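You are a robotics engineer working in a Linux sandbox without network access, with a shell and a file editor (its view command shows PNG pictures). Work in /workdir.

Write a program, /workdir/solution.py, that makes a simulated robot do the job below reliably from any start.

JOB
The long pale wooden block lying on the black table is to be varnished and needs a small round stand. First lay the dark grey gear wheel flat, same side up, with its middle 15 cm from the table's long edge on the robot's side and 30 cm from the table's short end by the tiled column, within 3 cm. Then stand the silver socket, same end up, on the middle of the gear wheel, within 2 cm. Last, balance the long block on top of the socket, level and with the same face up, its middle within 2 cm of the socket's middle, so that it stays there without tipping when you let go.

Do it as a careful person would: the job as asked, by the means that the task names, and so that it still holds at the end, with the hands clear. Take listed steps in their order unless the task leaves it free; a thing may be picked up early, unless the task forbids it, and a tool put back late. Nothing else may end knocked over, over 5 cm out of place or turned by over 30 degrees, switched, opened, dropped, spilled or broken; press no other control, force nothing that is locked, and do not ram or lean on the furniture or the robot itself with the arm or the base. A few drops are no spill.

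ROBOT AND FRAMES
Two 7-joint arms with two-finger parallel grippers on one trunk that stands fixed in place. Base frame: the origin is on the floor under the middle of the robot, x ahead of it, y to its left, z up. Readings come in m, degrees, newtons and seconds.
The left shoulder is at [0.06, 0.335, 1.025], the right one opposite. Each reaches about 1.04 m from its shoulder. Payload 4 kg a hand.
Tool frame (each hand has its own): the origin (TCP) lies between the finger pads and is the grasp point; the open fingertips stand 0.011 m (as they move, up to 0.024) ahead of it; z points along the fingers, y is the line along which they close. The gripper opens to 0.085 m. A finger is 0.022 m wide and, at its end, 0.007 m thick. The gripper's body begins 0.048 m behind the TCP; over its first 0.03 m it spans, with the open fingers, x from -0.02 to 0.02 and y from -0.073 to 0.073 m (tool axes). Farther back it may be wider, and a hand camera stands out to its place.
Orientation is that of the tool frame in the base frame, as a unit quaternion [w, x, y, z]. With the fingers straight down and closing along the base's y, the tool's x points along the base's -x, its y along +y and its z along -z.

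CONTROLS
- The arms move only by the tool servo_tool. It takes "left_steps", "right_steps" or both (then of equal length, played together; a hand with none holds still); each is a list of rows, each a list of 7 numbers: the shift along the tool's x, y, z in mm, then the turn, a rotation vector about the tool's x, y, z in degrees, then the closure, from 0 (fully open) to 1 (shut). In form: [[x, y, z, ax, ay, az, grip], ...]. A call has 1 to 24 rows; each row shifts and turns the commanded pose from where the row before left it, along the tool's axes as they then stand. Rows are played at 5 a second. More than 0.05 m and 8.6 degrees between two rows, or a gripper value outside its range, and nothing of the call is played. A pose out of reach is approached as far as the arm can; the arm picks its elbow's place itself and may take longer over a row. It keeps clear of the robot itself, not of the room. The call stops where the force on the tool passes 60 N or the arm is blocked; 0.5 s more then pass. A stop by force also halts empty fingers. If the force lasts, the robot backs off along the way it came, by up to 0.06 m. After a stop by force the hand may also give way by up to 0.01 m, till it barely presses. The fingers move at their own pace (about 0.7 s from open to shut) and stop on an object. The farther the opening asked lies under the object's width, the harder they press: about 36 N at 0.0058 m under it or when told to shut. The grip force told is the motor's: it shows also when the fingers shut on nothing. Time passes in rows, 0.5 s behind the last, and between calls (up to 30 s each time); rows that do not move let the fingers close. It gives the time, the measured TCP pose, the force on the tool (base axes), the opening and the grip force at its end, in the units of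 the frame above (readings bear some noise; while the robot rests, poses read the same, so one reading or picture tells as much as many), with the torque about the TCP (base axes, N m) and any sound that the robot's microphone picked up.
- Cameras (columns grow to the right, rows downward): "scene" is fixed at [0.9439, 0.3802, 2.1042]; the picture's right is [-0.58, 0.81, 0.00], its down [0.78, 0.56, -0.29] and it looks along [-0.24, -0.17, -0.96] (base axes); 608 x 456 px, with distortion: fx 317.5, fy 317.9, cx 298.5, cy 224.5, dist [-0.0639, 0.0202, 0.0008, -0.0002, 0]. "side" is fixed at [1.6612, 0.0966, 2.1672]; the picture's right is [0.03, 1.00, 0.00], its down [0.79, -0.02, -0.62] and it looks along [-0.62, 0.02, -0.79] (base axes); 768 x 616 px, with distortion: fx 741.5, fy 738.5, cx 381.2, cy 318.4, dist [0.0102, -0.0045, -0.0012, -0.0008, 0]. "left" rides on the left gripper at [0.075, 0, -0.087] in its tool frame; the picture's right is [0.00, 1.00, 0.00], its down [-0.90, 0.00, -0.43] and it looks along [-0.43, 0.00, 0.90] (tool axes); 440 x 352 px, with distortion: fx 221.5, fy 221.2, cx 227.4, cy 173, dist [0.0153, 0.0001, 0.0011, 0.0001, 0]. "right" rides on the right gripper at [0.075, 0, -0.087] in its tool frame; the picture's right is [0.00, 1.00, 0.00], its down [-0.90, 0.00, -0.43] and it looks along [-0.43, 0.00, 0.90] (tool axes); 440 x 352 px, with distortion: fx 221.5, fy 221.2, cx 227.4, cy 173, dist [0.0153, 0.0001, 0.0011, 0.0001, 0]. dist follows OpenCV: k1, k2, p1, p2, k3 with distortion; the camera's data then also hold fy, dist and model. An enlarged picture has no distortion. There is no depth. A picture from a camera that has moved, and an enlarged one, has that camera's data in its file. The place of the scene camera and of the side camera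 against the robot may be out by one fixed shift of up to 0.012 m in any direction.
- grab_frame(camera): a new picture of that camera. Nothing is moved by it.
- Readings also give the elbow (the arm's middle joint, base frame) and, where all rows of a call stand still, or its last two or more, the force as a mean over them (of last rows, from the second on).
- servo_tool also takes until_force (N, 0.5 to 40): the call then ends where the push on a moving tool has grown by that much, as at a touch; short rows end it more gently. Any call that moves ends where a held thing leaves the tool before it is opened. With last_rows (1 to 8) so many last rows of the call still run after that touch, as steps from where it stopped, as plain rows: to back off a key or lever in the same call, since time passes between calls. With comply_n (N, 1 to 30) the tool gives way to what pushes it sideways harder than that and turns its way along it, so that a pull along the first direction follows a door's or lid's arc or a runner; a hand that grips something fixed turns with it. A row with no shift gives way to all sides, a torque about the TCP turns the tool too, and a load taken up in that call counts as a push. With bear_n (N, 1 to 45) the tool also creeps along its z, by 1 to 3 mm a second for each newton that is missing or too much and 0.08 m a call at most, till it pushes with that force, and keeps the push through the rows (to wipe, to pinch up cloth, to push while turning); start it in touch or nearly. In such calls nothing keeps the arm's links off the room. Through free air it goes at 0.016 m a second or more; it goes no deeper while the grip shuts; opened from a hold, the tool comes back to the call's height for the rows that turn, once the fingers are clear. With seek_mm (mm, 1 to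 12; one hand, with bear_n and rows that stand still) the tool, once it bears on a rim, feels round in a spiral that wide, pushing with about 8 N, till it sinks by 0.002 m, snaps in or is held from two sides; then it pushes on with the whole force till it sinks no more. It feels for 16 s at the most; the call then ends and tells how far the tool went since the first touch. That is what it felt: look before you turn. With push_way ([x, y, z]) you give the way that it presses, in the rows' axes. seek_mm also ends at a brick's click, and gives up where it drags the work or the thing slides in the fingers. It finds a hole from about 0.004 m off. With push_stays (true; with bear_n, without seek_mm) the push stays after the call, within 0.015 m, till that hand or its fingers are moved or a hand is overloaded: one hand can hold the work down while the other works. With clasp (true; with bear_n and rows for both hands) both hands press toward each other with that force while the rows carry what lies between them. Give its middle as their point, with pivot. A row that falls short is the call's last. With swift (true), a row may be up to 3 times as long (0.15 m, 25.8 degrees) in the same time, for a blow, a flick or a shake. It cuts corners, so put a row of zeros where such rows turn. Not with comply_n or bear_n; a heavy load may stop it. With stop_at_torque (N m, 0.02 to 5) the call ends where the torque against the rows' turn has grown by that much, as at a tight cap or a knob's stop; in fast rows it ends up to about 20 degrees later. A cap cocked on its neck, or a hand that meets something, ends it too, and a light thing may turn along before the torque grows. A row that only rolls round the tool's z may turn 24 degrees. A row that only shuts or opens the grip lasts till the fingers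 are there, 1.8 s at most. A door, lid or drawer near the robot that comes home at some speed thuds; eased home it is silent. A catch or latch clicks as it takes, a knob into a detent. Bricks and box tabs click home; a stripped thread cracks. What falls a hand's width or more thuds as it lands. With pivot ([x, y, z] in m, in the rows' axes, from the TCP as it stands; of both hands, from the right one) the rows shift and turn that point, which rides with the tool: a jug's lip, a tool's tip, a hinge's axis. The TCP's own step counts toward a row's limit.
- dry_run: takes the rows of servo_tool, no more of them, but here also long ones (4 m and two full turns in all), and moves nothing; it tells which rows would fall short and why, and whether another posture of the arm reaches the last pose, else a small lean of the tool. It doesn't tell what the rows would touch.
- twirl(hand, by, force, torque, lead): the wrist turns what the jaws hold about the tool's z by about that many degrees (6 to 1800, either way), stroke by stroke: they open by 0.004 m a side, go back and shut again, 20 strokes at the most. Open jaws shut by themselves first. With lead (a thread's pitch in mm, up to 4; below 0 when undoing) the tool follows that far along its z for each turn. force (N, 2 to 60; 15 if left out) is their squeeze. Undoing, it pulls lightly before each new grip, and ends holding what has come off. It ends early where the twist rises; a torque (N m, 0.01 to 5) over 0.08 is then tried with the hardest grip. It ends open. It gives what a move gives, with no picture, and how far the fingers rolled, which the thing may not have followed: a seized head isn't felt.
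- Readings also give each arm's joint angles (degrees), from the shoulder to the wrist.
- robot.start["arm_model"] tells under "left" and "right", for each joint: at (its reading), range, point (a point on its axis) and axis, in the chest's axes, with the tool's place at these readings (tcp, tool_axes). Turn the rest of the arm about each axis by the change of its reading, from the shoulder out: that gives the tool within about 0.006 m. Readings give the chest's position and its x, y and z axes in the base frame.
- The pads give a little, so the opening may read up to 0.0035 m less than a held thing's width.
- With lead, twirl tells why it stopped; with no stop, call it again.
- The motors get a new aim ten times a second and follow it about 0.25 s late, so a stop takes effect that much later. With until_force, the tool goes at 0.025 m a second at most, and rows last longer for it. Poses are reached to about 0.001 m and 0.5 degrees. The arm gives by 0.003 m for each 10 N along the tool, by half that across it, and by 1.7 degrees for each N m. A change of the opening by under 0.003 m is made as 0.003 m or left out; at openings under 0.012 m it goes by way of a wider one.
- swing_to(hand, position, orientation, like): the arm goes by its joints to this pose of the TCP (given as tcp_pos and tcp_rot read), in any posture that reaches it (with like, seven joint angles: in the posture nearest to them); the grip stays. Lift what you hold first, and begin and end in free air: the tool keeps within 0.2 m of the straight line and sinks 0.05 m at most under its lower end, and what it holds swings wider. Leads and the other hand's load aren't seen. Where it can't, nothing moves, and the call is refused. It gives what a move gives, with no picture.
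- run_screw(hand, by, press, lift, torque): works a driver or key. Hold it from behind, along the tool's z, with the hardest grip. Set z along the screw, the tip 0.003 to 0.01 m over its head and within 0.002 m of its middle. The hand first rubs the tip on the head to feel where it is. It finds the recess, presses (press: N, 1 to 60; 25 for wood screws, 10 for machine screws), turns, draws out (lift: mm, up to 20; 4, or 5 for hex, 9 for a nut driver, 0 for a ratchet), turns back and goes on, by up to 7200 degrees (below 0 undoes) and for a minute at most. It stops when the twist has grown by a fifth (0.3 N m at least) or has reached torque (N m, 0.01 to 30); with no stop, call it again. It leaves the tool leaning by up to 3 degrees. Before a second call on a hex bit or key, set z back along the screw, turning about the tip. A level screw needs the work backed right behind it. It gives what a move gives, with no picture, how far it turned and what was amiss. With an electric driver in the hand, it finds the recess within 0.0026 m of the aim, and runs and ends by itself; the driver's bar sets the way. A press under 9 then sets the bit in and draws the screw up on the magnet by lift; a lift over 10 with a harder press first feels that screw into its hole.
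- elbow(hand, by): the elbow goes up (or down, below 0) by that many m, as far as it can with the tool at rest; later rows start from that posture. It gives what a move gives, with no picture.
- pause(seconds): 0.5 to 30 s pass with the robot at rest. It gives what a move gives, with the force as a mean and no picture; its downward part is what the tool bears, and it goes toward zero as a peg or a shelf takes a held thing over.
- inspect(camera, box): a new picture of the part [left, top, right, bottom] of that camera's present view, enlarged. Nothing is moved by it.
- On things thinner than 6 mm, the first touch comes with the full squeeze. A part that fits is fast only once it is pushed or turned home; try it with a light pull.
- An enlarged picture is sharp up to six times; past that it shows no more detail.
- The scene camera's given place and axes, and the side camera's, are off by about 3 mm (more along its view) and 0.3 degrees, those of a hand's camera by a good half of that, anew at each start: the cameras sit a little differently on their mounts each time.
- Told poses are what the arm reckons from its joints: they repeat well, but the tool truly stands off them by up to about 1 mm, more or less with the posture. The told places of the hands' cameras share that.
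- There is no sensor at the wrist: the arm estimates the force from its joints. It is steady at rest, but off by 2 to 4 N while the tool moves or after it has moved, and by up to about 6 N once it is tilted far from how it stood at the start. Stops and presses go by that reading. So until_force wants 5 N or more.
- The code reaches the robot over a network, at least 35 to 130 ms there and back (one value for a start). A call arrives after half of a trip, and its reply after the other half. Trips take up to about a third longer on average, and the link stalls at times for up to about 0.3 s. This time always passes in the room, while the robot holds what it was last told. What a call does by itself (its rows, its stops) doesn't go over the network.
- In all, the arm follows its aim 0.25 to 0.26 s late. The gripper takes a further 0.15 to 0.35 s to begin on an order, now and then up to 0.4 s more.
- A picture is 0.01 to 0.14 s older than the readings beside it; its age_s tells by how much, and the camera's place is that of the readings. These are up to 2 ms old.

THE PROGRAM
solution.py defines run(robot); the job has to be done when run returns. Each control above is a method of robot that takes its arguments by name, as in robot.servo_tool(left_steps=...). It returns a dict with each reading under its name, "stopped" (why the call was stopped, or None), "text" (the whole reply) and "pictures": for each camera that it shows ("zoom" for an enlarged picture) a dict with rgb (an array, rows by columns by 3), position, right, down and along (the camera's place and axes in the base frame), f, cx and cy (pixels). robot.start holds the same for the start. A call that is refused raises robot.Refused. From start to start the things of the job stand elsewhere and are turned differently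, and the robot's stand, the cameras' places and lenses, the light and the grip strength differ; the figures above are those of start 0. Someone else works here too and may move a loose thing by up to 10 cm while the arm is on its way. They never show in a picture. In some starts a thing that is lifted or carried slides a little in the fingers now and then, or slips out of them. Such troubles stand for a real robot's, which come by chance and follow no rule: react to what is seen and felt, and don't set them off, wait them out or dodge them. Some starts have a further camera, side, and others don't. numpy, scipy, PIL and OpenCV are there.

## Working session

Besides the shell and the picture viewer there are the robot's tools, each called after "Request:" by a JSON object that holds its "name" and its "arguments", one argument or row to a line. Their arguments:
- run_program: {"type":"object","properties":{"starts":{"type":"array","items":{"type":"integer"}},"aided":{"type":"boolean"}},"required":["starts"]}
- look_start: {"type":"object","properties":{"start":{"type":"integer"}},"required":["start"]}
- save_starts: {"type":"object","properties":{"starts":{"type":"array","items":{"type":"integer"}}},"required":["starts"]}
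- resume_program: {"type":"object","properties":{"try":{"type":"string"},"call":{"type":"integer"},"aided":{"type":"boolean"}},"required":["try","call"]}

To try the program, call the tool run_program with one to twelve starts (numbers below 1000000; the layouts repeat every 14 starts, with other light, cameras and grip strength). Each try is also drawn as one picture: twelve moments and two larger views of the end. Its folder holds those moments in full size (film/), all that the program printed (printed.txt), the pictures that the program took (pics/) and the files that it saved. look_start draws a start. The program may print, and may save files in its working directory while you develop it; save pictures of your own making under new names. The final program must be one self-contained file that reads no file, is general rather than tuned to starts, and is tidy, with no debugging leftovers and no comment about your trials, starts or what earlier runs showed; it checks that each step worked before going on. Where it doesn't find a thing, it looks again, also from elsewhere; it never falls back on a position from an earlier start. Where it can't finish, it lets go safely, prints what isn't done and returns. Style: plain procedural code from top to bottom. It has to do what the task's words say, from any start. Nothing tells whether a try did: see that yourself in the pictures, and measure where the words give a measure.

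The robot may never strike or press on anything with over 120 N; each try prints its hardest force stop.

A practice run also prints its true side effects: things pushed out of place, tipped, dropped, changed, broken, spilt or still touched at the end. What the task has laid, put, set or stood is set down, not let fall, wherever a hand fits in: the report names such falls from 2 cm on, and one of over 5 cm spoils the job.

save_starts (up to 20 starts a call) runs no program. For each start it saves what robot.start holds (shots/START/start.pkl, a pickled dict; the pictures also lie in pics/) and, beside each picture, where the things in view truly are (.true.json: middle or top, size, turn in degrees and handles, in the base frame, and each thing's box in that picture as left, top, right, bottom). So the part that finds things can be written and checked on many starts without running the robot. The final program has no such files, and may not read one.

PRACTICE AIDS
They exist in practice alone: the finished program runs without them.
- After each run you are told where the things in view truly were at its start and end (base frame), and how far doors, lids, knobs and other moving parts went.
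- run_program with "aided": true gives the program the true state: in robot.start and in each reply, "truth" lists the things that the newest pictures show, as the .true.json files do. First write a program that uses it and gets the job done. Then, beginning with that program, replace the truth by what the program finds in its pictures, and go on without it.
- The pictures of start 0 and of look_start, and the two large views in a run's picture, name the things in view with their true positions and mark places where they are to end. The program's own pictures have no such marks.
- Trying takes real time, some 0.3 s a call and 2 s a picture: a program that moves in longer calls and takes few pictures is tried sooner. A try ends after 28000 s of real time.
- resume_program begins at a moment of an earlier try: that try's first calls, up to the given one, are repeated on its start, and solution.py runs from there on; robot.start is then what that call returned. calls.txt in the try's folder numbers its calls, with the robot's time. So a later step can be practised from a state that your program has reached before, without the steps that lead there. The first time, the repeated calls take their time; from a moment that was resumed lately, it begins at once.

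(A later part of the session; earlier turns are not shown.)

```bash
cd /workdir && sed -n 1,520p dev/part2.py
```

```text
# ---------------------------------------------------------------- the arms and what is in their way

SHOULDER = {"left": np.array([0.06, 0.335, 1.025]), "right": np.array([0.06, -0.335, 1.025])}
UPPER_ARM, FOREARM, WRIST_TO_TOOL, REACH = 0.4208, 0.3143, 0.3095, 0.722
CAMERA_PLACE, CAMERA_LOOK = np.array([0.075, 0.0, -0.087]), np.array([-0.43, 0.0, 0.90])
FULLY_OPEN = 0.085
OPENING = {"gear": 0.085, "socket": 0.068, "block": 0.085}
TIPS_OVER_FOOT = {"gear": 0.004, "socket": 0.005, "block": 0.016}
MASS = {"gear": 0.6, "socket": 0.2, "block": 0.45}
LOAD_LIMIT = 3.42
LEAST_BEND = 8
EASY_POSTURE = np.array([-15, 5, -15, 98, 0, 76, 0])
CARRY_GAP = 0.02
TRAVEL_Z = TABLE_Z + 0.18


def axes(pose):
    (ch, ct), (sh, st) = np.cos(np.radians(pose[3:])), np.sin(np.radians(pose[3:]))
    return np.array([[ct * ch, sh, st * ch], [ct * sh, -ch, st * sh], [st, 0, -ct]])


def shifted(pose, shift):
    return np.r_[pose[:3] + shift, pose[3:]]


def backed_off(pose, distance):
    """The pose drawn back along the fingers, or more steeply upward if they are tilted far."""
    return shifted(pose, -distance * axes(np.r_[pose[:4], min(pose[4], 25)])[:, 2])


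def fingertip(width):
    """How far the fingertips stand ahead of the tool point at an opening."""
    return 0.057 * np.sqrt(1 - ((width / 2 - 0.005) / 0.057) ** 2) - 0.032


def wrist_of(pose):
    return pose[:3] - WRIST_TO_TOOL * axes(pose)[:, 2]


def stretch(hand, pose):
    return np.linalg.norm(wrist_of(pose) - SHOULDER[hand])


def least_bend(hand, pose):
    """How far the wrist stays bent wherever the elbow is; once it is straight, it may flip over."""
    length = stretch(hand, pose)
    fingers = (wrist_of(pose) - SHOULDER[hand]) @ axes(pose)[:, 2] / length
    forearm = (FOREARM ** 2 + length ** 2 - UPPER_ARM ** 2) / (2 * FOREARM * length)
    return np.degrees(np.arccos(np.clip(fingers, -1, 1)) - np.arccos(np.clip(forearm, -1, 1)))


def within_reach(hand, pose):
    """The pose, drawn toward the shoulder if it lies too far out."""
    while stretch(hand, pose) > REACH - 0.01:
        inward = (SHOULDER[hand] - wrist_of(pose)) * [1, 1, 0]
        pose = shifted(pose, 0.005 * inward / np.linalg.norm(inward))
    return pose


def elbows_of(hand, pose):
    """The elbow at its highest, and swung to either side as the arm may choose."""
    length = stretch(hand, pose)
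    out = (wrist_of(pose) - SHOULDER[hand]) / length
    up = (Z - out[2] * out) / np.sqrt(1 - out[2] ** 2)
    side = np.array([out[1], -out[0], 0]) / np.sqrt(1 - out[2] ** 2)
    along = min((UPPER_ARM ** 2 - FOREARM ** 2 + length ** 2) / (2 * length), UPPER_ARM)
    swing = np.array([[0.0], [-0.7], [0.7]])
    return SHOULDER[hand] + along * out + np.sqrt(UPPER_ARM ** 2 - along ** 2) * (np.cos(swing) * up + np.sin(swing) * side)


def shoulder_load(hand, pose, name):
    """The moment of the arm and a held thing about the shoulder, in kg m."""
    levers = [apart(point, SHOULDER[hand]) for point in (elbows_of(hand, pose)[0], wrist_of(pose), pose)]
    return np.dot([1.85, 2.1, 1.02 + MASS[name]], levers)


def arm_balls(hand, pose, width):
    """Middles and radii of balls that stand for the fingers, the hand, its camera and the arm."""
    tip, half = fingertip(width), width / 2
    balls = [(0, 0, -0.07, 0.022), (0, 0, -0.11, 0.042), (0, 0, -0.16, 0.045), (0, 0, -0.21, 0.045),
             (0, 0, -0.26, 0.048), (0.075, 0, -0.1, 0.035)]
    for side in (-1, 1):
        balls += [(0, side * (half + 0.012), -0.055, 0.021), (0, side * 0.05, -0.075, 0.023), (0.06, side * 0.025, -0.165, 0.03)]
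        for x in (-0.007, 0.007):
            balls += [(x, side * (half + 0.004), tip - 0.004, 0.0045), (x, side * (half + 0.006), tip - 0.02, 0.006),
                      (x, side * (half + 0.012), tip - 0.04, 0.011)]
    balls, elbows = np.array(balls), elbows_of(hand, pose)
    links = [elbows + share * (end - elbows) for end in (SHOULDER[hand], wrist_of(pose)) for share in (0, 0.25, 0.5, 0.75)]
    links = np.vstack(links + [wrist_of(pose)])
    return np.vstack([pose[:3] + balls[:, :3] @ axes(pose).T, links]), np.r_[balls[:, 3], np.full(len(links), 0.06)]


def half_height(thing):
    if thing["name"] == "block":
        return np.abs(thing["rot"][2]) @ SIZE["block"] / 2
    return SIZE[thing["name"]][2] / 2


def underside(thing):
    """Points that span what a thing stands on."""
    size = SIZE[thing["name"]]
    if thing["name"] == "block":
        grid = np.array([[x, y, -0.5] for x in np.linspace(-0.5, 0.5, 13) for y in (-0.5, 0, 0.5)])
        return thing["pos"] + (grid * size) @ thing["rot"].T
    return thing["pos"] + np.vstack([circle(size[0] / 2, -size[2] / 2, 12)[:, :3], -size[2] / 2 * Z])


def obstacle(pos, top, margin, rounding=0.0, half=(0, 0), heading=0.0):
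    """An upright prism over a rounded rectangle."""
    return dict(pos=pos, top=top, margin=margin, rounding=rounding, half=np.array(half), rot=turn(heading)[:2, :2])


def obstacle_of(thing):
    size, top = SIZE[thing["name"]], thing["pos"][2] + half_height(thing)
    if thing["name"] in ("block", "sander"):
        return obstacle(thing["pos"], top, 0.003, half=size[:2] / 2, heading=heading_of(thing["rot"][:, 0]))
    return obstacle(thing["pos"], top, 0.002, rounding=size[0] / 2 if is_standing(thing) else 0.024)


def level_gap(points, prism):
    beyond = np.abs((points[..., :2] - prism["pos"][:2]) @ prism["rot"]) - prism["half"]
    return np.linalg.norm(np.maximum(beyond, 0), axis=-1) - prism["rounding"]


def rest_pose(state, hand):
    """Where a hand waits: short of the table, clear of the column and out of the other's way."""
    y = 0.40 if hand == "left" else max(-0.335, min(state["table"]["corner"][1] + 0.08, -0.1))
    return np.array([0.06 + np.sqrt(0.34 ** 2 - (y - SHOULDER[hand][1]) ** 2), y, TABLE_Z + 0.26, 0, 0])


def obstacles(state, hand, without=()):
    """The things on the table, the column beyond its end and the other hand at rest."""
    table = state["table"]
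    other = rest_pose(state, "left" if hand == "right" else "right")
    return [obstacle_of(thing) for name, thing in state["things"].items() if name not in without] + [
        obstacle(on_table(table, 0.26, -0.34), 3.0, 0.02, half=(0.26, 0.25), heading=heading_of(table["rot"][:, 0])),
        obstacle(other[:3] + 0.02 * X, 3.0, 0.0, rounding=0.09)]


def strain(hand, pose, width, prisms):
    """How awkward and cramped a pose is; infinite if it is out of reach or touches something."""
    length = stretch(hand, pose)
    roll = pose[3] - heading_of(wrist_of(pose) - SHOULDER[hand])
    if not 0.33 < length < REACH or abs(roll) > 140 or least_bend(hand, pose) < LEAST_BEND:
        return np.inf
    bend = np.degrees(np.arccos((wrist_of(pose) - elbows_of(hand, pose)[0]) @ axes(pose)[:, 2] / FOREARM * 0.999))
    points, radii = arm_balls(hand, pose, width)
    if bend > 108 or (points[:, 2] - radii)[radii > 0.02].min() < TABLE_Z + 0.006:
        return np.inf
    cost = (max(length - 0.66, 0) / 0.03) ** 2 + (roll / 90) ** 2 + (roll * np.sin(np.radians(pose[4])) / 30) ** 2
    cost += (max(30 - least_bend(hand, pose), 0) / 10) ** 2
    for prism in prisms:
        gaps = np.hypot(np.maximum(level_gap(points, prism), 0), np.maximum(points[:, 2] - prism["top"], 0)) - radii
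        if gaps.min() < prism["margin"]:
            return np.inf
        cost += 4 * max(1 - (gaps.min() - prism["margin"]) / 0.035, 0) ** 2
    return cost


# ---------------------------------------------------------------- planning

def goal_of(state, name):
    """Where the middle of a thing's foot is to be."""
    below = state["things"][SUPPORT[name]]["pos"] if name in SUPPORT else on_table(state["table"], *GEAR_SPOT)
    return np.r_[below[:2], TABLE_Z + FOOT_IN_STACK[name]]


def is_done(state, name):
    """Whether a thing and all under it have been measured from near by and found in place."""
    thing = state["things"].get(name)
    if thing is None or not thing.get("measured") or (name in SUPPORT and not is_done(state, SUPPORT[name])):
        return False
    foot, goal = thing["pos"] - half_height(thing) * Z, goal_of(state, name)
    return is_upright(thing) and apart(foot, goal) < TOLERANCE[name] and abs(foot[2] - goal[2]) < 0.012


def held_thing(plan, pose):
    return dict(name=plan["name"], pos=pose[:3] + axes(pose) @ plan["offset"], rot=axes(pose) @ plan["rot"])


def placing_pose(plan, spot, heading, tilt):
    """The pose in which the held thing's foot comes down on a spot."""
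    thing = held_thing(plan, np.array([0, 0, 0, heading, tilt]))
    return np.r_[spot + half_height(thing) * Z - thing["pos"], heading, tilt]


def grasps_of(thing):
    """Ways to take a thing, each with its pose, its opening, how the thing then sits in the hand and a cost."""
    name, width = thing["name"], SIZE[thing["name"]][1]
    if name == "block":
        axis = heading_of(thing["rot"][:, 0])
        ways = [(axis + k, skew) for k in (-180, 0, 180) for skew in (-14, -7, 0, 7, 14)]
    elif is_standing(thing):
        ways = [(heading, 0) for heading in range(-120, 121, 10)]
    else:
        axis = heading_of(thing["rot"][:, 2])
        ways = [(axis + k, skew) for k in range(-270, 271, 90) for skew in (-24, -12, 0, 12, 24)]
    fits = [(OPENING[name], 0.0, 0.0)] + ([] if name == "gear" else [(width + 0.012, 0.013, 6.0)])
    for tilt in range(-20, 41 if name == "block" else 71, 5):
        cos, sin = np.cos(np.radians(tilt)), np.sin(np.radians(tilt))
        rise = fingertip(width) * cos + 0.011 * abs(sin) + TIPS_OVER_FOOT[name] - SIZE[name][2] / 2
        for heading, skew in ways:
            for opening, higher, cost in fits:
                ahead = turn(heading + skew) @ X * (fingertip(width) - 0.015) * sin
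                pose = np.r_[thing["pos"] - ahead + (rise + higher) * Z, heading + skew, tilt]
                yield dict(name=name, grasp=pose, opening=opening, offset=(thing["pos"] - pose[:3]) @ axes(pose),
                           rot=axes(pose).T @ turn(skew) @ thing["rot"],
                           cost=cost + (skew / 6) ** 2 + (tilt / (25 if tilt > 0 else 12)) ** 2)


def placing_tilts(plan):
    """Tilts at which the held thing may be set down, the best first, with what each costs."""
    tilt, up = plan["grasp"][4], plan["rot"][:, 2]
    upright = round(np.degrees(np.arctan2(up[0], -up[2])))
    lean = (upright - tilt + 180) % 360 - 180
    if abs(up[1]) < 0.5 and abs(lean) < 45:
        return [(tilt + lean, 0.0)]
    if abs(up[1]) < 0.5:
        return [(tilt + 90 * way, 0.0) for way in (1, -1) if abs(lean) > 135 or way * lean > 0] + [(tilt, 40.0)]
    return [(tilt, 40.0)]


def remoteness(spot, start):
    """How far a spot lies from the middle of both arms' reach, and a little how far from the start."""
    return apart(spot, [0.6, 0.0]) + 0.3 * apart(spot, start)


def best_place(state, plan, spots, tilt, prisms):
    """The easiest pose for setting the held thing down on one of the spots, and its cost."""
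    best_cost, best = np.inf, None
    for spot in sorted(spots, key=lambda spot: remoteness(spot, plan["grasp"])):
        around = [prism for prism in prisms if prism["top"] > spot[2] + 0.004]
        for heading in range(-120, 121, 10):
            pose = placing_pose(plan, spot, heading, tilt)
            cost = 15 * remoteness(spot, plan["grasp"]) + ((heading - plan["grasp"][3]) / 90) ** 2
            if cost < best_cost:
                cost += strain(plan["hand"], pose, plan["opening"], around)
            if cost < best_cost:
                cost += 0.3 * strain(plan["hand"], backed_off(pose, 0.05), plan["opening"], around)
                foot = underside(held_thing(plan, pose))
                free = all(level_gap(foot, prism).min() > 0.008 for prism in around)
                bent = all(least_bend(plan["hand"], on_way) > LEAST_BEND for on_way in np.linspace(plan["grasp"], pose, 6))
                if free and bent and cost < best_cost and inside_table(state["table"], foot).min() > 0.01:
                    best_cost, best = cost, pose
    return best_cost, best


def spare_spots(state, name):
    """Free spots on the table, away from the stack."""
    stack = on_table(state["table"], *GEAR_SPOT)
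    prisms = [obstacle_of(thing) for other, thing in state["things"].items() if other != name]
    room = SIZE[name][1] / 2 + 0.05
    spots = [on_table(state["table"], x, y) for x in np.arange(0.08, 0.45, 0.05) for y in np.arange(0.1, 0.8, 0.06)]
    return [spot for spot in spots if apart(spot, stack) > room + 0.06 and all(level_gap(spot, p) > room for p in prisms)]


def keep_free(state):
    return obstacle(on_table(state["table"], *GEAR_SPOT), TABLE_Z + 0.005, 0.0, rounding=0.08)


def plan_move(state, name, to_goal, without=()):
    """The easiest way to take a thing and bring it to its goal or else to a spare spot, or None."""
    thing = state["things"][name]
    spots = [goal_of(state, name)] if to_goal else spare_spots(state, name)
    foot = thing["pos"][2] - half_height(thing)
    prisms = {hand: obstacles(state, hand, (name,) + without) for hand in SHOULDER}
    options = {}
    for hand in SHOULDER:
        around = [prism for prism in prisms[hand] if prism["top"] > foot + 0.004]
        for way in grasps_of(thing):
            cost = way["cost"] + strain(hand, way["grasp"], way["opening"], around)
            if cost == np.inf:
                continue
            cost += 0.3 * strain(hand, backed_off(way["grasp"], 0.05), way["opening"], around)
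            cost += (max(shoulder_load(hand, way["grasp"], name) - 3.25, 0) / 0.15) ** 2
            cost += 3 * sum(other == hand and is_near(grasp, way["grasp"]) for other, grasp in state["failed"])
            if state["working"] is not None:
                cost += 1.5 if hand != state["working"] else min(np.hypot(*(way["grasp"] - state["pose"][hand])[3:]) / 40, 1.0)
            for tilt, extra in placing_tilts(way):
                key = (hand, way["grasp"][4], tilt, way["opening"])
                if -20 <= tilt <= 70 and cost + extra < options.get(key, dict(cost=np.inf))["cost"]:
                    options[key] = dict(way, hand=hand, tilt=tilt, cost=cost + extra, to_goal=to_goal)
    best = dict(cost=np.inf)
    for plan in sorted(options.values(), key=lambda option: option["cost"]):
        if plan["cost"] < best["cost"]:
            around = prisms[plan["hand"]] + ([] if to_goal else [keep_free(state)])
            cost, place = best_place(state, plan, spots, plan["tilt"], around)
            if plan["cost"] + cost < best["cost"]:
                best = dict(plan, place=place, cost=plan["cost"] + cost)
    return best if best["cost"] < np.inf else None


def lies_on(state, upper, lower):
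    things = state["things"]
    return (upper != lower and upper in things and things[upper]["pos"][2] > things[lower]["pos"][2] + 0.02
            and level_gap(underside(things[lower]), obstacle_of(things[upper])).min() <= 0)


def choose_plan(state, name):
    """The next move toward a step: the step itself, or else setting something aside first."""
    for upper in reversed(list(STEPS)):
        if lies_on(state, upper, name):
            return plan_move(state, upper, False)
    if is_standing(state["things"][name]):
        plan = plan_move(state, name, True)
        if plan is not None:
            return plan
        for other in STEPS:
            if other != name and other in state["things"] and not is_done(state, other):
                if plan_move(state, name, True, (other,)) is not None:
                    return plan_move(state, other, False)
    return plan_move(state, name, False)


def between(start, end, step):
    """Poses after start up to end, at most a step and six degrees apart."""
    count = max(np.linalg.norm(end[:3] - start[:3]) / step, np.hypot(*(end[3:] - start[3:])) / 6, 1)
    return list(np.linspace(start, end, int(np.ceil(count)) + 1)[1:])


def rise_needed(plan, pose, prisms):
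    """How far a pose must rise for the hand and the held thing to pass over all that is near."""
    foot = underside(held_thing(plan, pose))
    points, radii = arm_balls(plan["hand"], pose, SIZE[plan["name"]][1])
    rise = -np.inf
    for prism in prisms:
        lows = np.r_[foot[level_gap(foot, prism) < 0.015, 2] - CARRY_GAP,
                     (points[:, 2] - radii)[level_gap(points, prism) - radii < 0.012] - 0.012]
        rise = max(rise, prism["top"] - lows.min(initial=np.inf))
    return rise


def route(state, plan, start, end, load_limit):
    """A way for a held thing that stays low over the table and, where it can, goes round other things.

    Where the shoulder could not lift the thing, it is drawn along the table.
    """
    hand, name = plan["hand"], plan["name"]
    prisms = obstacles(state, hand, (name,))
    best_cost, best = np.inf, None
    for dx, dy in [(dx, dy) for dx in np.linspace(-0.18, 0.18, 7) for dy in np.linspace(-0.18, 0.18, 7)]:
        via = shifted((start + end) / 2, [dx, dy, 0])
        via[2:] = start[2:] + (end[2:] - start[2:]) * apart(start, via) / (apart(start, via) + apart(via, end) + 1e-9)
        poses = np.array([start] + between(start, via, 0.02) + between(via, end, 0.02))
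        things = [held_thing(plan, pose) for pose in poses]
        low = poses[:, 2] + [TABLE_Z + CARRY_GAP - thing["pos"][2] + half_height(thing) for thing in things]
        heights = np.maximum(low, poses[:, 2] + [rise_needed(plan, pose, prisms) for pose in poses])
        heavy = np.array([shoulder_load(hand, pose, name) > load_limit for pose in poses])
        awkward = np.array([stretch(hand, pose) > REACH + 0.004 or least_bend(hand, pose) < LEAST_BEND for pose in poses])
        at_edge = inside_table(state["table"], np.array([thing["pos"] for thing in things])) < 0.05
        strides = np.linalg.norm(np.gradient(poses[:, :2], axis=0), axis=1) + 0.001
        cost = strides @ (1 + (40 + 1000 * heavy) * (heights - low) + 3 * (heights > low) + 6 * at_edge + 5 * heavy + 100 * awkward)
        if cost < best_cost:
            drawn = heavy & (heights <= low)
            heights = np.maximum(np.minimum(heights, low + 0.12), min(start[2], end[2]))
            heights[[0, -1]] = np.maximum(heights[[0, -1]], [start[2], end[2]])
            steps = np.abs(np.arange(len(poses))[:, None] - np.arange(len(poses)))
            poses[:, 2] = np.where(drawn, low - CARRY_GAP + 0.003, (heights - 0.02 * np.maximum(steps - 1, 0)).max(1))
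            best_cost, best = cost, poses
    return best


def viewpoint(plan, pose):
    """Where the hand's camera has the whole of a thing in view before it is taken or after it is let go."""
    if plan["name"] == "block":
        return within_reach(plan["hand"], shifted(backed_off(pose, 0.18), 0.02 * axes(pose)[:, 0]))
    return within_reach(plan["hand"], backed_off(pose, 0.10))


def lookout(state, point):
    """A hand and a pose for looking down on a point of the table, or None."""
    best_cost, best = np.inf, None
    for hand in SHOULDER:
        prisms = obstacles(state, hand)
        for heading in range(-60, 61, 20):
            for tilt in range(0, 51, 10):
                rot = axes(np.array([0, 0, 0, heading, tilt]))
                pose = np.r_[point - rot @ (CAMERA_PLACE + 0.34 * CAMERA_LOOK), heading, tilt]
                cost = strain(hand, pose, FULLY_OPEN, prisms) + (heading / 40) ** 2 + ((tilt - 15) / 25) ** 2
                if cost < best_cost:
                    best_cost, best = cost, (hand, pose)
    return best


# ---------------------------------------------------------------- moving

def tool_frame(state, hand):
    w, x, y, z = state["reading"][hand + "_tcp_rot"]
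    return np.array(state["reading"][hand + "_tcp_pos"]), Rotation.from_quat([x, y, z, w]).as_matrix()


def grip_width(state, hand):
    return state["reading"][hand + "_grip_width"]


def note_pose(state, hand, about_heading):
    place, rot = tool_frame(state, hand)
    heading = about_heading + (heading_of(rot[:, 1]) + 90 - about_heading + 180) % 360 - 180
    state["pose"][hand] = np.r_[place, heading, np.degrees(np.arctan2(rot[2, 0], -rot[2, 2]))]


def follow(robot, state, hand, poses, step=0.03, **guard):
    """Takes the tool through the poses; returns why it stopped short, or None."""
    path = [state["pose"][hand]]
    for pose in poses:
        path += between(path[-1], pose, step)
    for first in range(1, len(path), 24):
        part, rows = path[first:first + 24], []
        place, rot = tool_frame(state, hand)
        for pose in part:
            spin = Rotation.from_matrix(rot.T @ axes(pose)).as_rotvec(degrees=True)
            spin *= 8.4 / max(np.linalg.norm(spin), 8.4)
            rows.append(np.r_[1000 * (pose[:3] - place) @ rot, spin, 1 - state["opening"][hand] / FULLY_OPEN].tolist())
            place, rot = pose[:3], rot @ Rotation.from_rotvec(spin, degrees=True).as_matrix()
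        state["reading"] = robot.servo_tool(**{hand + "_steps": rows}, **guard)
        note_pose(state, hand, part[len(part) // 2][3])
        if state["reading"]["stopped"]:
            return state["reading"]["stopped"]
    return "out of reach" if np.linalg.norm(state["pose"][hand][:3] - path[-1][:3]) > 0.01 else None


def set_opening(robot, state, hand, opening):
    state["opening"][hand] = opening
    state["reading"] = robot.servo_tool(**{hand + "_steps": [[0, 0, 0, 0, 0, 0, 1 - opening / FULLY_OPEN]]})
    note_pose(state, hand, state["pose"][hand][3])


def overhead(hand, pose):
    return within_reach(hand, shifted(pose, max(TRAVEL_Z - pose[2], 0) * Z))


def ease_posture(robot, state, hand):
    """Unwinds a resting arm whose shoulder or wrist is twisted, high up and well away from the column."""
    if np.abs(state["reading"][hand + "_joint angles"] - EASY_POSTURE)[:6].max() < 25:
        return
    rest = rest_pose(state, hand)
    roomy = np.array([0.42, np.clip(rest[1], state["table"]["corner"][1] + 0.25, 0.3), TABLE_Z + 0.3, 0, 0])
    follow(robot, state, hand, [roomy], 0.04)
    try:
        state["reading"] = robot.swing_to(hand=hand, position=roomy[:3].tolist(), orientation=[0, 1, 0, 0],
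                                          like=EASY_POSTURE.tolist())
        note_pose(state, hand, 0)
    except robot.Refused:
        print("The", hand, "arm stays in its posture.")
    follow(robot, state, hand, [rest], 0.04)


def park(robot, state):
    """Brings the working hand back to its rest."""
    hand, state["working"] = state["working"], None
    if hand is not None:
        follow(robot, state, hand, [overhead(hand, state["pose"][hand])])
        state["opening"][hand] = FULLY_OPEN
        follow(robot, state, hand, [rest_pose(state, hand)], 0.04)
        ease_posture(robot, state, hand)


def travel(robot, state, hand, pose, opening):
    """Takes an empty hand to a pose, over the top of the things unless it is near already."""
    if state["working"] != hand:
        park(robot, state)
    state["working"], state["opening"][hand] = hand, opening
    here = state["pose"][hand]
    way = [] if is_near(here, pose) else [overhead(hand, here), overhead(hand, pose)]
    return follow(robot, state, hand, way + [pose], 0.035)


def is_near(pose, other):
    return np.linalg.norm(pose[:3] - other[:3]) < 0.04 and np.hypot(*(pose[3:] - other[3:])) < 16


# ---------------------------------------------------------------- looking

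def tidy_picture(state, camera, pic):
    """The picture with arrays for its axes, and its camera's place corrected as far as that is known."""
    pic = dict(pic, **{key: np.array(pic[key], float) for key in ("position", "right", "down", "along")})
    return dict(pic, position=pic["position"] + state["camera_shift"].get(camera, 0.0))


def picture(robot, state, camera):
    """A new picture; that of a hand's camera is set right by the fingers and cut off above the gripper's body."""
    pic = dict(robot.grab_frame(camera=camera)["pictures"][camera], camera=camera)
    if camera in SHOULDER:
        place, rot = tool_frame(state, camera)
        state["camera_shift"][camera] = 0.0
        pic = tidy_picture(state, camera, pic)
        if grip_width(state, camera) > FULLY_OPEN - 0.002:
            state["finger_offset"][camera] = finger_offset(pic, place, rot)
        state["camera_shift"][camera] = state["finger_offset"].get(camera, 0.0) * rot[:, 1]
        pic["rgb"] = pic["rgb"][:int(project(pic, place + rot @ [0.015, 0, -0.048])[1])]
    return tidy_picture(state, camera, pic)


def enlarge(robot, state, pic, point, span):
    """A sharper picture of a span round a point; the picture itself if that would not fit into it."""
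    height, width = pic["rgb"].shape[:2]
    half = np.array([width / height, 1]) * span / 2 / pixel_size(pic, point)
    middle = project(pic, point)
    if half[1] > height / 2 - 2 or not in_picture(pic, middle):
        return pic
    middle = np.clip(middle, half, [width, height] - half)
    reply = robot.inspect(camera=pic["camera"], box=np.r_[middle - half, middle + half].astype(int).tolist())
    return tidy_picture(state, pic["camera"], reply["pictures"]["zoom"])


def find_table(robot, state):
    """Measures the table's corner with a hand's camera, and sets the fixed cameras right by it."""
    seen = {}
    for camera in state["fixed_cameras"]:
        pic = picture(robot, state, camera)
        table = fit_table(pic, state["table"], 0.003, 1.0, np.arange(-1.5, 1.6, 0.25))
        if table is not None:
            seen[camera] = table
    state["table"] = next(iter(seen.values()), state["table"])
    for x, y in ((0.02, 0.14), (0.08, 0.20), (0.0, 0.08)):
        view = lookout(state, on_table(state["table"], x, y))
        if view is None:
            continue
```

```bash
cd /workdir && sed -n '521,$p' dev/part2.py; cat dev/logsuffix.py; cat dev/chk.py
```

```text
        travel(robot, state, *view, FULLY_OPEN)
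        table = fit_table(picture(robot, state, view[0]), state["table"], 0.0015, 0.3, [0.0])
        if table is not None:
            state["table"] = table
            for camera, rough in seen.items():
                state["camera_shift"][camera] = table["corner"] - rough["corner"]
            return True
    return bool(seen)


def align_cameras(robot, state):
    """Sets the fixed cameras right by the gear at its place, which a hand's camera has just measured."""
    gear = state["things"]["gear"]
    for camera in state["fixed_cameras"]:
        seen = confirm(enlarge(robot, state, picture(robot, state, camera), gear["pos"], 0.3), state, gear, 0.045)
        if seen is not None:
            state["camera_shift"][camera] = state["camera_shift"].get(camera, 0.0) + gear["pos"] - seen["pos"]
            state["aligned"] = True


def look_for(robot, state, name, point, reach):
    """Looks for a thing about a point with the working hand's camera, and notes it if it is there."""
    pic = picture(robot, state, state["working"])
    thing = None if name == "block" else FINDERS[name](enlarge(robot, state, pic, point, 0.13), state, point, 0.03)
    thing = thing or FINDERS[name](pic, state, point, reach)
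    if thing is not None:
        state["things"][name] = dict(thing, measured=True)
    return thing is not None


def look_again(robot, state, name):
    """Measures a thing from where the working hand is; forgets its place if it is not there."""
    point = state["things"][name]["pos"]
    if look_for(robot, state, name, point, 0.14):
        return True
    if not state["things"].pop(name).get("measured"):
        state["mistaken"].append((name, point))
    return False


def search_points(state, earlier):
    """Points spread over the table, beginning where a thing was last."""
    points = [on_table(state["table"], x, y) for y in (0.42, 0.14, 0.70, 1.0) for x in (0.14, 0.39)]
    if earlier is None:
        return points
    return [earlier["pos"]] + sorted(points, key=lambda point: apart(point, earlier["pos"]))


def search_from_afar(robot, state, pic, name, earlier):
    """Looks for a thing in a fixed camera: first where it was, then all over the table."""
    if earlier is not None:
        near = pic if name == "block" else enlarge(robot, state, pic, earlier["pos"], 0.3)
        seen = confirm(near, state, earlier, 0.015)
        if seen is not None and (name != "block" or seen["details"] > 0.5):
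            return earlier
    if name == "block":
        return find_block(pic, state, on_table(state["table"], TABLE_DEPTH / 2, TABLE_LENGTH / 2), 0.55)
    doubtful = []
    for point in search_points(state, earlier):
        thing = FINDERS[name](enlarge(robot, state, pic, point, 0.42), state, point, 0.17)
        if thing is not None and not any(name == other and apart(spot, thing["pos"]) < 0.02 for other, spot in state["mistaken"]):
            if is_standing(thing):
                return thing
            doubtful.append(thing)
    return max(doubtful, key=lambda thing: thing["outline"] + thing["match"], default=None)


def survey(robot, state):
    """Brings the places of all things up to date with the fixed cameras, the hands being at rest."""
    park(robot, state)
    if is_done(state, "gear") and not state["aligned"]:
        align_cameras(robot, state)
    things, pics = state["things"], {}
    for name in ("block", "gear", "socket"):
        earlier, thing = things.get(name), None
        if earlier and name != "block" and "block" in things and level_gap(earlier["pos"], obstacle_of(things["block"])) < 0.01:
            continue
        for camera in state["fixed_cameras"]:
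            if thing is None:
                pics[camera] = pics.get(camera) or picture(robot, state, camera)
                thing = search_from_afar(robot, state, pics[camera], name, earlier)
        things.pop(name, None)
        if thing is not None:
            things[name] = thing
    middle = on_table(state["table"], TABLE_DEPTH / 2, TABLE_LENGTH / 2) + SIZE["sander"][2] / 2 * Z
    sander = warm_patch(pics["scene"], state["table"], "sander", middle, 0.55, things.get("block"))
    if sander["match"] > 0.7:
        things["sander"] = sander


def search_with_hands(robot, state, name, points):
    for point in points:
        view = lookout(state, point)
        if view is not None:
            travel(robot, state, *view, FULLY_OPEN)
            if look_for(robot, state, name, point, 0.19):
                return True
    return False


# ---------------------------------------------------------------- taking, carrying and setting down

def is_holding(state, plan):
    return -0.006 < grip_width(state, plan["hand"]) - SIZE[plan["name"]][1] < 0.004


def close_picture(robot, state, hand, thing):
    pic = picture(robot, state, hand)
    return enlarge(robot, state, pic, thing["pos"], 0.09) if thing["name"] == "socket" else pic


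def lengthwise_shift(robot, state, hand, block):
    """How far the block at the fingers lies along its length from where it should be.

    The hand's camera misses both its ends, so the scene camera looks at what the arm does not hide of it.
    """
    axis, shifts = np.arange(-125, 126) * 0.002, np.arange(-55, 56) * 0.002
    length, width, depth = SIZE["block"]
    top = block["pos"] + depth / 2 * block["rot"][:, 2]
    pic = enlarge(robot, state, picture(robot, state, "scene"), top, 0.5)
    grid, wood, brighter = wood_colour(pic, state["table"], top, block["rot"], axis, state["things"].get("sander"))
    wood, dark = wood[:, 120:131].mean(1), (brighter[:, 120:131] < 0.5).mean(1)
    balls, radii = arm_balls(hand, state["pose"][hand], FULLY_OPEN)
    ray = (top - pic["position"]) / np.linalg.norm(top - pic["position"])
    in_sight = (np.linalg.norm(np.cross(grid[:, 125, None] - balls, ray), axis=-1) > radii + 0.005).all(1)
    along, across, up = ray @ block["rot"]
    end_face = along * min((depth - 0.006) / abs(up), width / 2 / max(abs(across), 0.01))
    covered = np.abs(axis + end_face / 2 - shifts[:, None]) < (length + abs(end_face)) / 2
    misfit = (~covered * wood + covered * (1 - wood) * dark) @ in_sight
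    return shifts[np.argmin(misfit + 100 * np.abs(shifts))]


def is_between_fingers(robot, state, hand, thing):
    if confirm(close_picture(robot, state, hand, thing), state, thing, 0.012) is None:
        return False
    return thing["name"] != "block" or abs(lengthwise_shift(robot, state, hand, thing)) < 0.012


def close_in(robot, state, plan):
    """Brings the fingers round the thing, checking on the way that it stays put, and grips it."""
    hand, name = plan["hand"], plan["name"]
    state["opening"][hand] = plan["opening"]
    thing, grasp = state["things"][name], plan["grasp"]
    stop = follow(robot, state, hand, [backed_off(grasp, 0.08 if name == "block" else 0.05)], 0.015)
    seen = None if stop else confirm(close_picture(robot, state, hand, thing), state, thing, 0.01)
    if seen is not None:
        if name != "block":
            thing, grasp = seen, shifted(grasp, seen["pos"] - thing["pos"])
        stop = follow(robot, state, hand, [grasp], 0.005, until_force=10)
        if stop and np.linalg.norm(state["pose"][hand][:3] - grasp[:3]) < 0.004:
            stop = None
        if not stop and is_between_fingers(robot, state, hand, thing):
            set_opening(robot, state, hand, 0.0)
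            if is_holding(state, plan):
                return True
            set_opening(robot, state, hand, plan["opening"])
    state["failed"].append((hand, grasp))
    follow(robot, state, hand, [backed_off(state["pose"][hand], 0.04), viewpoint(plan, grasp)], 0.015)
    return False


def pick_up(robot, state, step):
    """Takes what has to be moved next for a step; returns the plan for it, or None with the hand empty."""
    just_seen = None
    for _ in range(8):
        plan = choose_plan(state, step)
        if plan is None:
            unsure = [name for name in STEPS if name in state["things"] and not state["things"][name].get("measured")]
            if not any([search_with_hands(robot, state, name, [state["things"][name]["pos"]]) for name in unsure]):
                return None
        else:
            hand, name, view = plan["hand"], plan["name"], viewpoint(plan, plan["grasp"])
            stop = None
            if just_seen != (hand, name) or not is_near(state["pose"][hand], view):
                stop = travel(robot, state, hand, view, plan["opening"])
            elif close_in(robot, state, plan):
                return plan
            if stop or not look_again(robot, state, name):
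                state["failed"].append((hand, plan["grasp"]))
                return None
            just_seen = (hand, name)
        if is_done(state, step):
            return None
    return None


def carry(robot, state, plan, end):
    """Takes the held thing to a pose; tells whether it got there, still held."""
    hand = plan["hand"]
    for load_limit in (LOAD_LIMIT, LOAD_LIMIT - 0.15, LOAD_LIMIT - 0.3):
        stop = follow(robot, state, hand, route(state, plan, state["pose"][hand], end, load_limit), 0.021)
        if not stop or "blocked" not in stop:
            break
    return not stop and is_holding(state, plan)


def measure_hold(robot, state, plan):
    """Notes how far the held thing has slid in the fingers; tells whether it is still held well."""
    pose = state["pose"][plan["hand"]]
    thing, sideways = held_thing(plan, pose), axes(pose)[:, 1]
    pic, fits = close_picture(robot, state, plan["hand"], thing), []
    for drop in np.arange(0, 0.03, 0.006):
        guess = dict(thing, pos=thing["pos"] - drop * Z)
        if plan["name"] == "block":
            fits.append(fit(pic, guess, [sideways, Z], [sideways, Z], 0.004))
        else:
            fits.append(fit(pic, slide(pic, [guess], 0.01)[0], [X, Y, Z], [], 0.0015))
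    seen = max(fits, key=lambda thing: thing["score"] + thing.get("match", 0))
    if plan["name"] == "block":
        seen["pos"] = seen["pos"] + lengthwise_shift(robot, state, plan["hand"], seen) * seen["rot"][:, 0]
    if np.linalg.norm(seen["pos"] - thing["pos"]) > 0.007:
        plan["offset"] = (seen["pos"] - pose[:3]) @ axes(pose) * [1, 0, 1]
    pitch = np.degrees(np.arcsin(seen["rot"][:, 2] @ np.cross(Z, sideways)))
    if abs(pitch) > 2:
        plan["rot"] = axes(pose).T @ turn(pitch, -sideways) @ turn(heading_of(thing["rot"][:, 0]))
    return seen["outline"] > 0.5 and abs(pitch) < 10 and apart(seen["pos"], thing["pos"]) < 0.02


def line_up(robot, state, plan):
    """Halts beside the support to measure it and the hold anew; tells whether all is fit for setting down."""
    hand, support, place = plan["hand"], SUPPORT[plan["name"]], plan["place"]
    aside = 0.10 if plan["name"] == "block" else 0.07
    halts = [shifted(place, turn(place[3]) @ [-0.05, side * aside, CARRY_GAP]) for side in (1, -1)]
    prisms = obstacles(state, hand, (plan["name"],))
    halt = min(halts, key=lambda pose: apart(pose, state["pose"][hand]) + 0.03 * min(strain(hand, pose, 0.06, prisms), 50))
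    if not carry(robot, state, plan, within_reach(hand, halt)):
        return False
    if not look_again(robot, state, support) or not is_done(state, support):
        return False
    if not measure_hold(robot, state, plan):
        return False
    plan["place"] = placing_pose(plan, goal_of(state, plan["name"]), place[3], placing_tilts(plan)[0][0])
    return True


def set_down(robot, state, plan):
    """Carries the thing over its place and lowers it till it bears; tells whether it did so about there."""
    hand, place = plan["hand"], plan["place"]
    if not carry(robot, state, plan, shifted(place, CARRY_GAP * Z)):
        return False
    for _ in range(2):
        stop = follow(robot, state, hand, [shifted(place, -0.015 * Z)], 0.0015, until_force=6)
        early = state["pose"][hand][2] - place[2]
        if not is_touch(stop) or early < 0.006:
            break
    return is_touch(stop) and early < 0.018 and is_holding(state, plan)


def is_touch(stop):
    return stop is not None and "force" in stop


def let_go(robot, state, hand):
    """Lowers whatever may be left between the fingers till it bears, opens them and rises."""
    set_opening(robot, state, hand, 0.0)
    pose = state["pose"][hand]
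    if grip_width(state, hand) > 0.005:
        follow(robot, state, hand, [np.r_[pose[:2], TABLE_Z + 0.01, pose[3:]]], 0.002, until_force=6)
        set_opening(robot, state, hand, min(grip_width(state, hand) + 0.02, FULLY_OPEN))
    follow(robot, state, hand, [within_reach(hand, backed_off(state["pose"][hand], 0.06))], 0.015)
    set_opening(robot, state, hand, FULLY_OPEN)


def deliver(robot, state, plan):
    """Sets the held thing down at its place, or on a spare spot if that will not do, and looks at it there."""
    hand, name = plan["hand"], plan["name"]
    on_stack = plan["to_goal"] and name in SUPPORT
    bears = (not on_stack or line_up(robot, state, plan)) and set_down(robot, state, plan)
    if not bears and is_holding(state, plan) and "left the tool" not in (state["reading"]["stopped"] or ""):
        prisms = obstacles(state, hand, (name,)) + [keep_free(state)]
        plan["place"] = best_place(state, plan, spare_spots(state, name), plan["place"][4], prisms)[1]
        bears = plan["place"] is not None and set_down(robot, state, plan)
    state["things"][name] = held_thing(plan, state["pose"][hand])
    if bears:
        set_opening(robot, state, hand, plan["opening"])
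        follow(robot, state, hand, [backed_off(plan["place"], 0.05), viewpoint(plan, plan["place"])], 0.012)
        look_again(robot, state, name)
    else:
        let_go(robot, state, hand)
        resting = dict(state["things"][name], rot=turn(heading_of(state["things"][name]["rot"][:, 0])))
        state["things"][name] = dict(resting, pos=np.r_[resting["pos"][:2], TABLE_Z + SIZE[name][2] / 2])


# ---------------------------------------------------------------- the job

def get_ready(robot, state):
    """Finds the table roughly and brings both hands to their rests, with their cameras ahead."""
    pic = tidy_picture(state, "scene", robot.start["pictures"]["scene"])
    state["table"] = rough_table(pic)
    for hand in SHOULDER:
        arm = robot.start["arm_model"][hand]
        note_pose(state, hand, 90 * np.sign(arm["at"][6] * arm["axis"][6][2]))
        rest = rest_pose(state, hand)
        follow(robot, state, hand, [np.r_[rest[:3], state["pose"][hand][3:]], rest], 0.04)
    for hand in SHOULDER:
        ease_posture(robot, state, hand)


def build_stack(robot, state):
    for _ in range(20):
        survey(robot, state)
        step = next((name for name in STEPS if not is_done(state, name)), None)
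        if step is None:
            return
        if step not in state["things"] and not search_with_hands(robot, state, step, search_points(state, None)):
            print("The", step, "cannot be found.")
            return
        plan = None if is_done(state, step) else pick_up(robot, state, step)
        if plan is not None:
            deliver(robot, state, plan)


def run(robot):
    state = dict(reading=robot.start, pose={}, opening={hand: FULLY_OPEN for hand in SHOULDER}, working=None,
                 fixed_cameras=[camera for camera in ("scene", "side") if camera in robot.start["pictures"]],
                 camera_shift={}, aligned=False, finger_offset={}, table=None, things={}, mistaken=[], failed=[])
    try:
        get_ready(robot, state)
        if find_table(robot, state):
            build_stack(robot, state)
        else:
            print("The table's corner cannot be found.")
    except robot.Refused as refusal:
        print("The robot refused a call:", refusal)
        if state["working"] is not None and state["opening"][state["working"]] == 0:
            let_go(robot, state, state["working"])
    park(robot, state)
    for name, words in STEPS.items():
        print("Done:" if is_done(state, name) else "Not done:", words)


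# ---- development logging
import time as _time, traceback as _tb, pickle as _pk
_notes = []
def _fmt(v):
    if isinstance(v, np.ndarray) and v.ndim == 2 and v.shape[1] == 5:
        return "route%d %s..%s zmax %.3f zmin %.3f" % (len(v), _fmt(v[0]), _fmt(v[-1]), v[:, 2].max(), v[:, 2].min())
    if isinstance(v, str): return v.split(";")[0][-60:]
    if isinstance(v, np.ndarray):
        return "[" + " ".join(("%.4f" % x if abs(x) < 2 else "%.1f" % x).rstrip("0") for x in v.ravel()) + "]"
        if "rgb" in v: return "<pic>"
        if "reading" in v: return "<state>"
        if "corner" in v: return "table(%s yaw %.2f)" % (_fmt(v["corner"]), heading_of(v["rot"][:, 0]))
        if "grasp" in v:
            return "plan(%s %s goal=%s open=%.3f grasp=%s place=%s cost=%.1f off=%s)" % (v.get("hand"), v["name"], v.get("to_goal"), v["opening"], _fmt(v["grasp"]), _fmt(v.get("place")), v["cost"], _fmt(v["offset"]))
        if "pos" in v and "name" in v:
            return "%s(%s hd %.1f up %s %s)" % (v["name"], _fmt(v["pos"]), heading_of(v["rot"][:, 0]), _fmt(np.round(v["rot"][:, 2], 2)), " ".join("%s=%.2f" % (k, v[k]) for k in ("match", "outline", "details", "measured") if k in v))
        return "{..}"
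    if isinstance(v, (list, tuple)):
        return "[" + ", ".join(_fmt(x) for x in v[:4]) + ("...]" if len(v) > 4 else "]")
    if isinstance(v, float): return "%.4f" % v
    if hasattr(v, "servo_tool"): return ""
    return str(v)
def _arm(st, hand):
    pose = st["pose"][hand]; out = (wrist_of(pose) - SHOULDER[hand]) / stretch(hand, pose)
    up = Z - out[2] * out; up /= np.linalg.norm(up); e = np.array(st["reading"][hand + "_elbow"]) - SHOULDER[hand]
    return "J=%s psi=%.0f lb=%.0f" % (np.round(st["reading"][hand + "_joint angles"]).astype(int).tolist(), np.degrees(np.arctan2(e @ np.cross(out, up), e @ up)), least_bend(hand, pose))
_depth = [0]; _st = [None]
def _note(s):
    t = _st[0]["reading"].get("time_s", 0) if _st[0] else 0
    with open("notes.txt", "a") as f: f.write("%6.1f %s%s\n" % (t, "  " * _depth[0], s))
def _wrap(name, enter=False, extra=None):
    f = globals()[name]
    def g(*a, **k):
        for x in a:
            if isinstance(x, dict) and "reading" in x: _st[0] = x
        args = ", ".join(s for s in (_fmt(x) for x in a) if s not in ("", "<state>", "<pic>"))
        if enter: _note("> %s(%s)" % (name, args)); _depth[0] += 1
        t = _time.process_time()
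        try: r = f(*a, **k)
        finally:
            if enter: _depth[0] -= 1
        _note("%s %s(%s) = %s %s [%.1fs]" % ("<" if enter else "-", name, "" if enter else args, _fmt(r), extra(a, r) if extra else "", _time.process_time() - t))
        return r
    globals()[name] = g
    for k in FINDERS:
        if FINDERS[k] is f: FINDERS[k] = g
for _n in ("pick_up", "deliver", "close_in", "line_up", "set_down", "let_go", "find_table", "look_again", "search_with_hands"): _wrap(_n, True)
_wrap("survey", True, lambda a, r: "; ".join(_fmt(t) for t in a[1]["things"].values()))
for _n in ("choose_plan", "confirm", "find_gear", "find_socket", "find_block", "fit_table", "rough_table", "lengthwise_shift"): _wrap(_n)
_wrap("align_cameras", True, lambda a, r: " ".join(k + _fmt(v + np.zeros(3)) for k, v in a[1]["camera_shift"].items()))
_wrap("measure_hold", True, lambda a, r: _fmt(a[2]))
_wrap("follow", False, lambda a, r: "at %s w=%.4f F=%s %s" % (_fmt(a[1]["pose"][a[2]]), grip_width(a[1], a[2]), a[1]["reading"][a[2] + "_wrist_force"], _arm(a[1], a[2])))
_wrap("set_opening", False, lambda a, r: "w=%.4f" % grip_width(a[1], a[2]))
_fit = fit
def fit(*a, **k):
    r = _fit(*a, **k)
    import sys
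    if sys._getframe(1).f_code.co_name in ("measure_hold", "confirm"): _note("  fit " + _fmt(r))
    return r
_settle = settle
def settle(*a, **k):
    r = _settle(*a, **k)
    import sys
    if sys._getframe(1).f_code.co_name in ("confirm",): _note("  settle " + _fmt(r))
    return r
_run = run
class _Robot:
    def __init__(self, robot): self._r = robot; self.start = robot.start; self.Refused = robot.Refused; self.n = 0; self.k = 0
    def __getattr__(self, name):
        f = getattr(self._r, name)
        def g(**k):
            self.n += 1
            r = f(**k)
            if name in ("grab_frame", "inspect"): _note("  (call %d %s %s)" % (self.n, name, k))
            if r.get("stopped") or "thud" in r.get("text", ""): _note("  (call %d stopped: %s | %s)" % (self.n, r.get("stopped"), " ".join(l for l in r["text"].split("\n") if "thud" in l or "sound" in l)))
            return r
        return g
def run(robot):
    open("notes.txt", "w").close(); _depth[0] = 0; _st[0] = None
    try: _run(_Robot(robot))
    except Exception:
        _note(_tb.format_exc()); raise

_ls = lengthwise_shift
def lengthwise_shift(robot, state, hand, block):
    import os
    with open("ls_%d.pkl" % robot.n, "wb") as f: _pk.dump(({k: v for k, v in state.items() if k != "reading"}, hand, block), f)
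    return _ls(robot, state, hand, block)
"""summarises runs: python3 dev/chk.py 009"""
import sys,glob,re
for R in sorted(glob.glob('/workdir/runs/%s_*'%sys.argv[1]),key=lambda s:int(s.split('start')[-1].split('_')[0])):
    try: L=open(R+'/notes.txt').read().split('\n')
    except: continue
    ev=[]
    for l in L:
        t=l[:6].strip(); b=l[7:].strip()
        if b.startswith('< close_in() = False'): ev.append(t+' close_in!')
        if b.startswith('< pick_up() = None'): ev.append(t+' pick_up!')
        if b.startswith('< pick_up() = plan'): ev.append(' '.join(b.split('plan(')[1].split()[:3]).replace('goal=True','').replace('goal=False','SPARE'))
        if b.startswith('< line_up() = False'): ev.append(t+' line_up!')
        if b.startswith('< set_down() = False'): ev.append(t+' set_down!')
        if b.startswith('< look_again() = False'): ev.append(t+' lost!')
        if b.startswith('> search_with'): ev.append(t+' search')
        if 'left the tool' in b and b.startswith('(call'): ev.append(t+' SLIP')
        if 'blocked' in b and b.startswith('(call'): ev.append(t+' BLOCKED')
        if 'thud' in b and b.startswith('(call'): ev.append(t+' THUD')
        if b.startswith('- follow') and 'out of reach' in b: ev.append(t+' REACH')
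        if 'Traceback' in b: ev.append('CRASH')
    print(R.split('/')[-1], '|'.join(ev))
```

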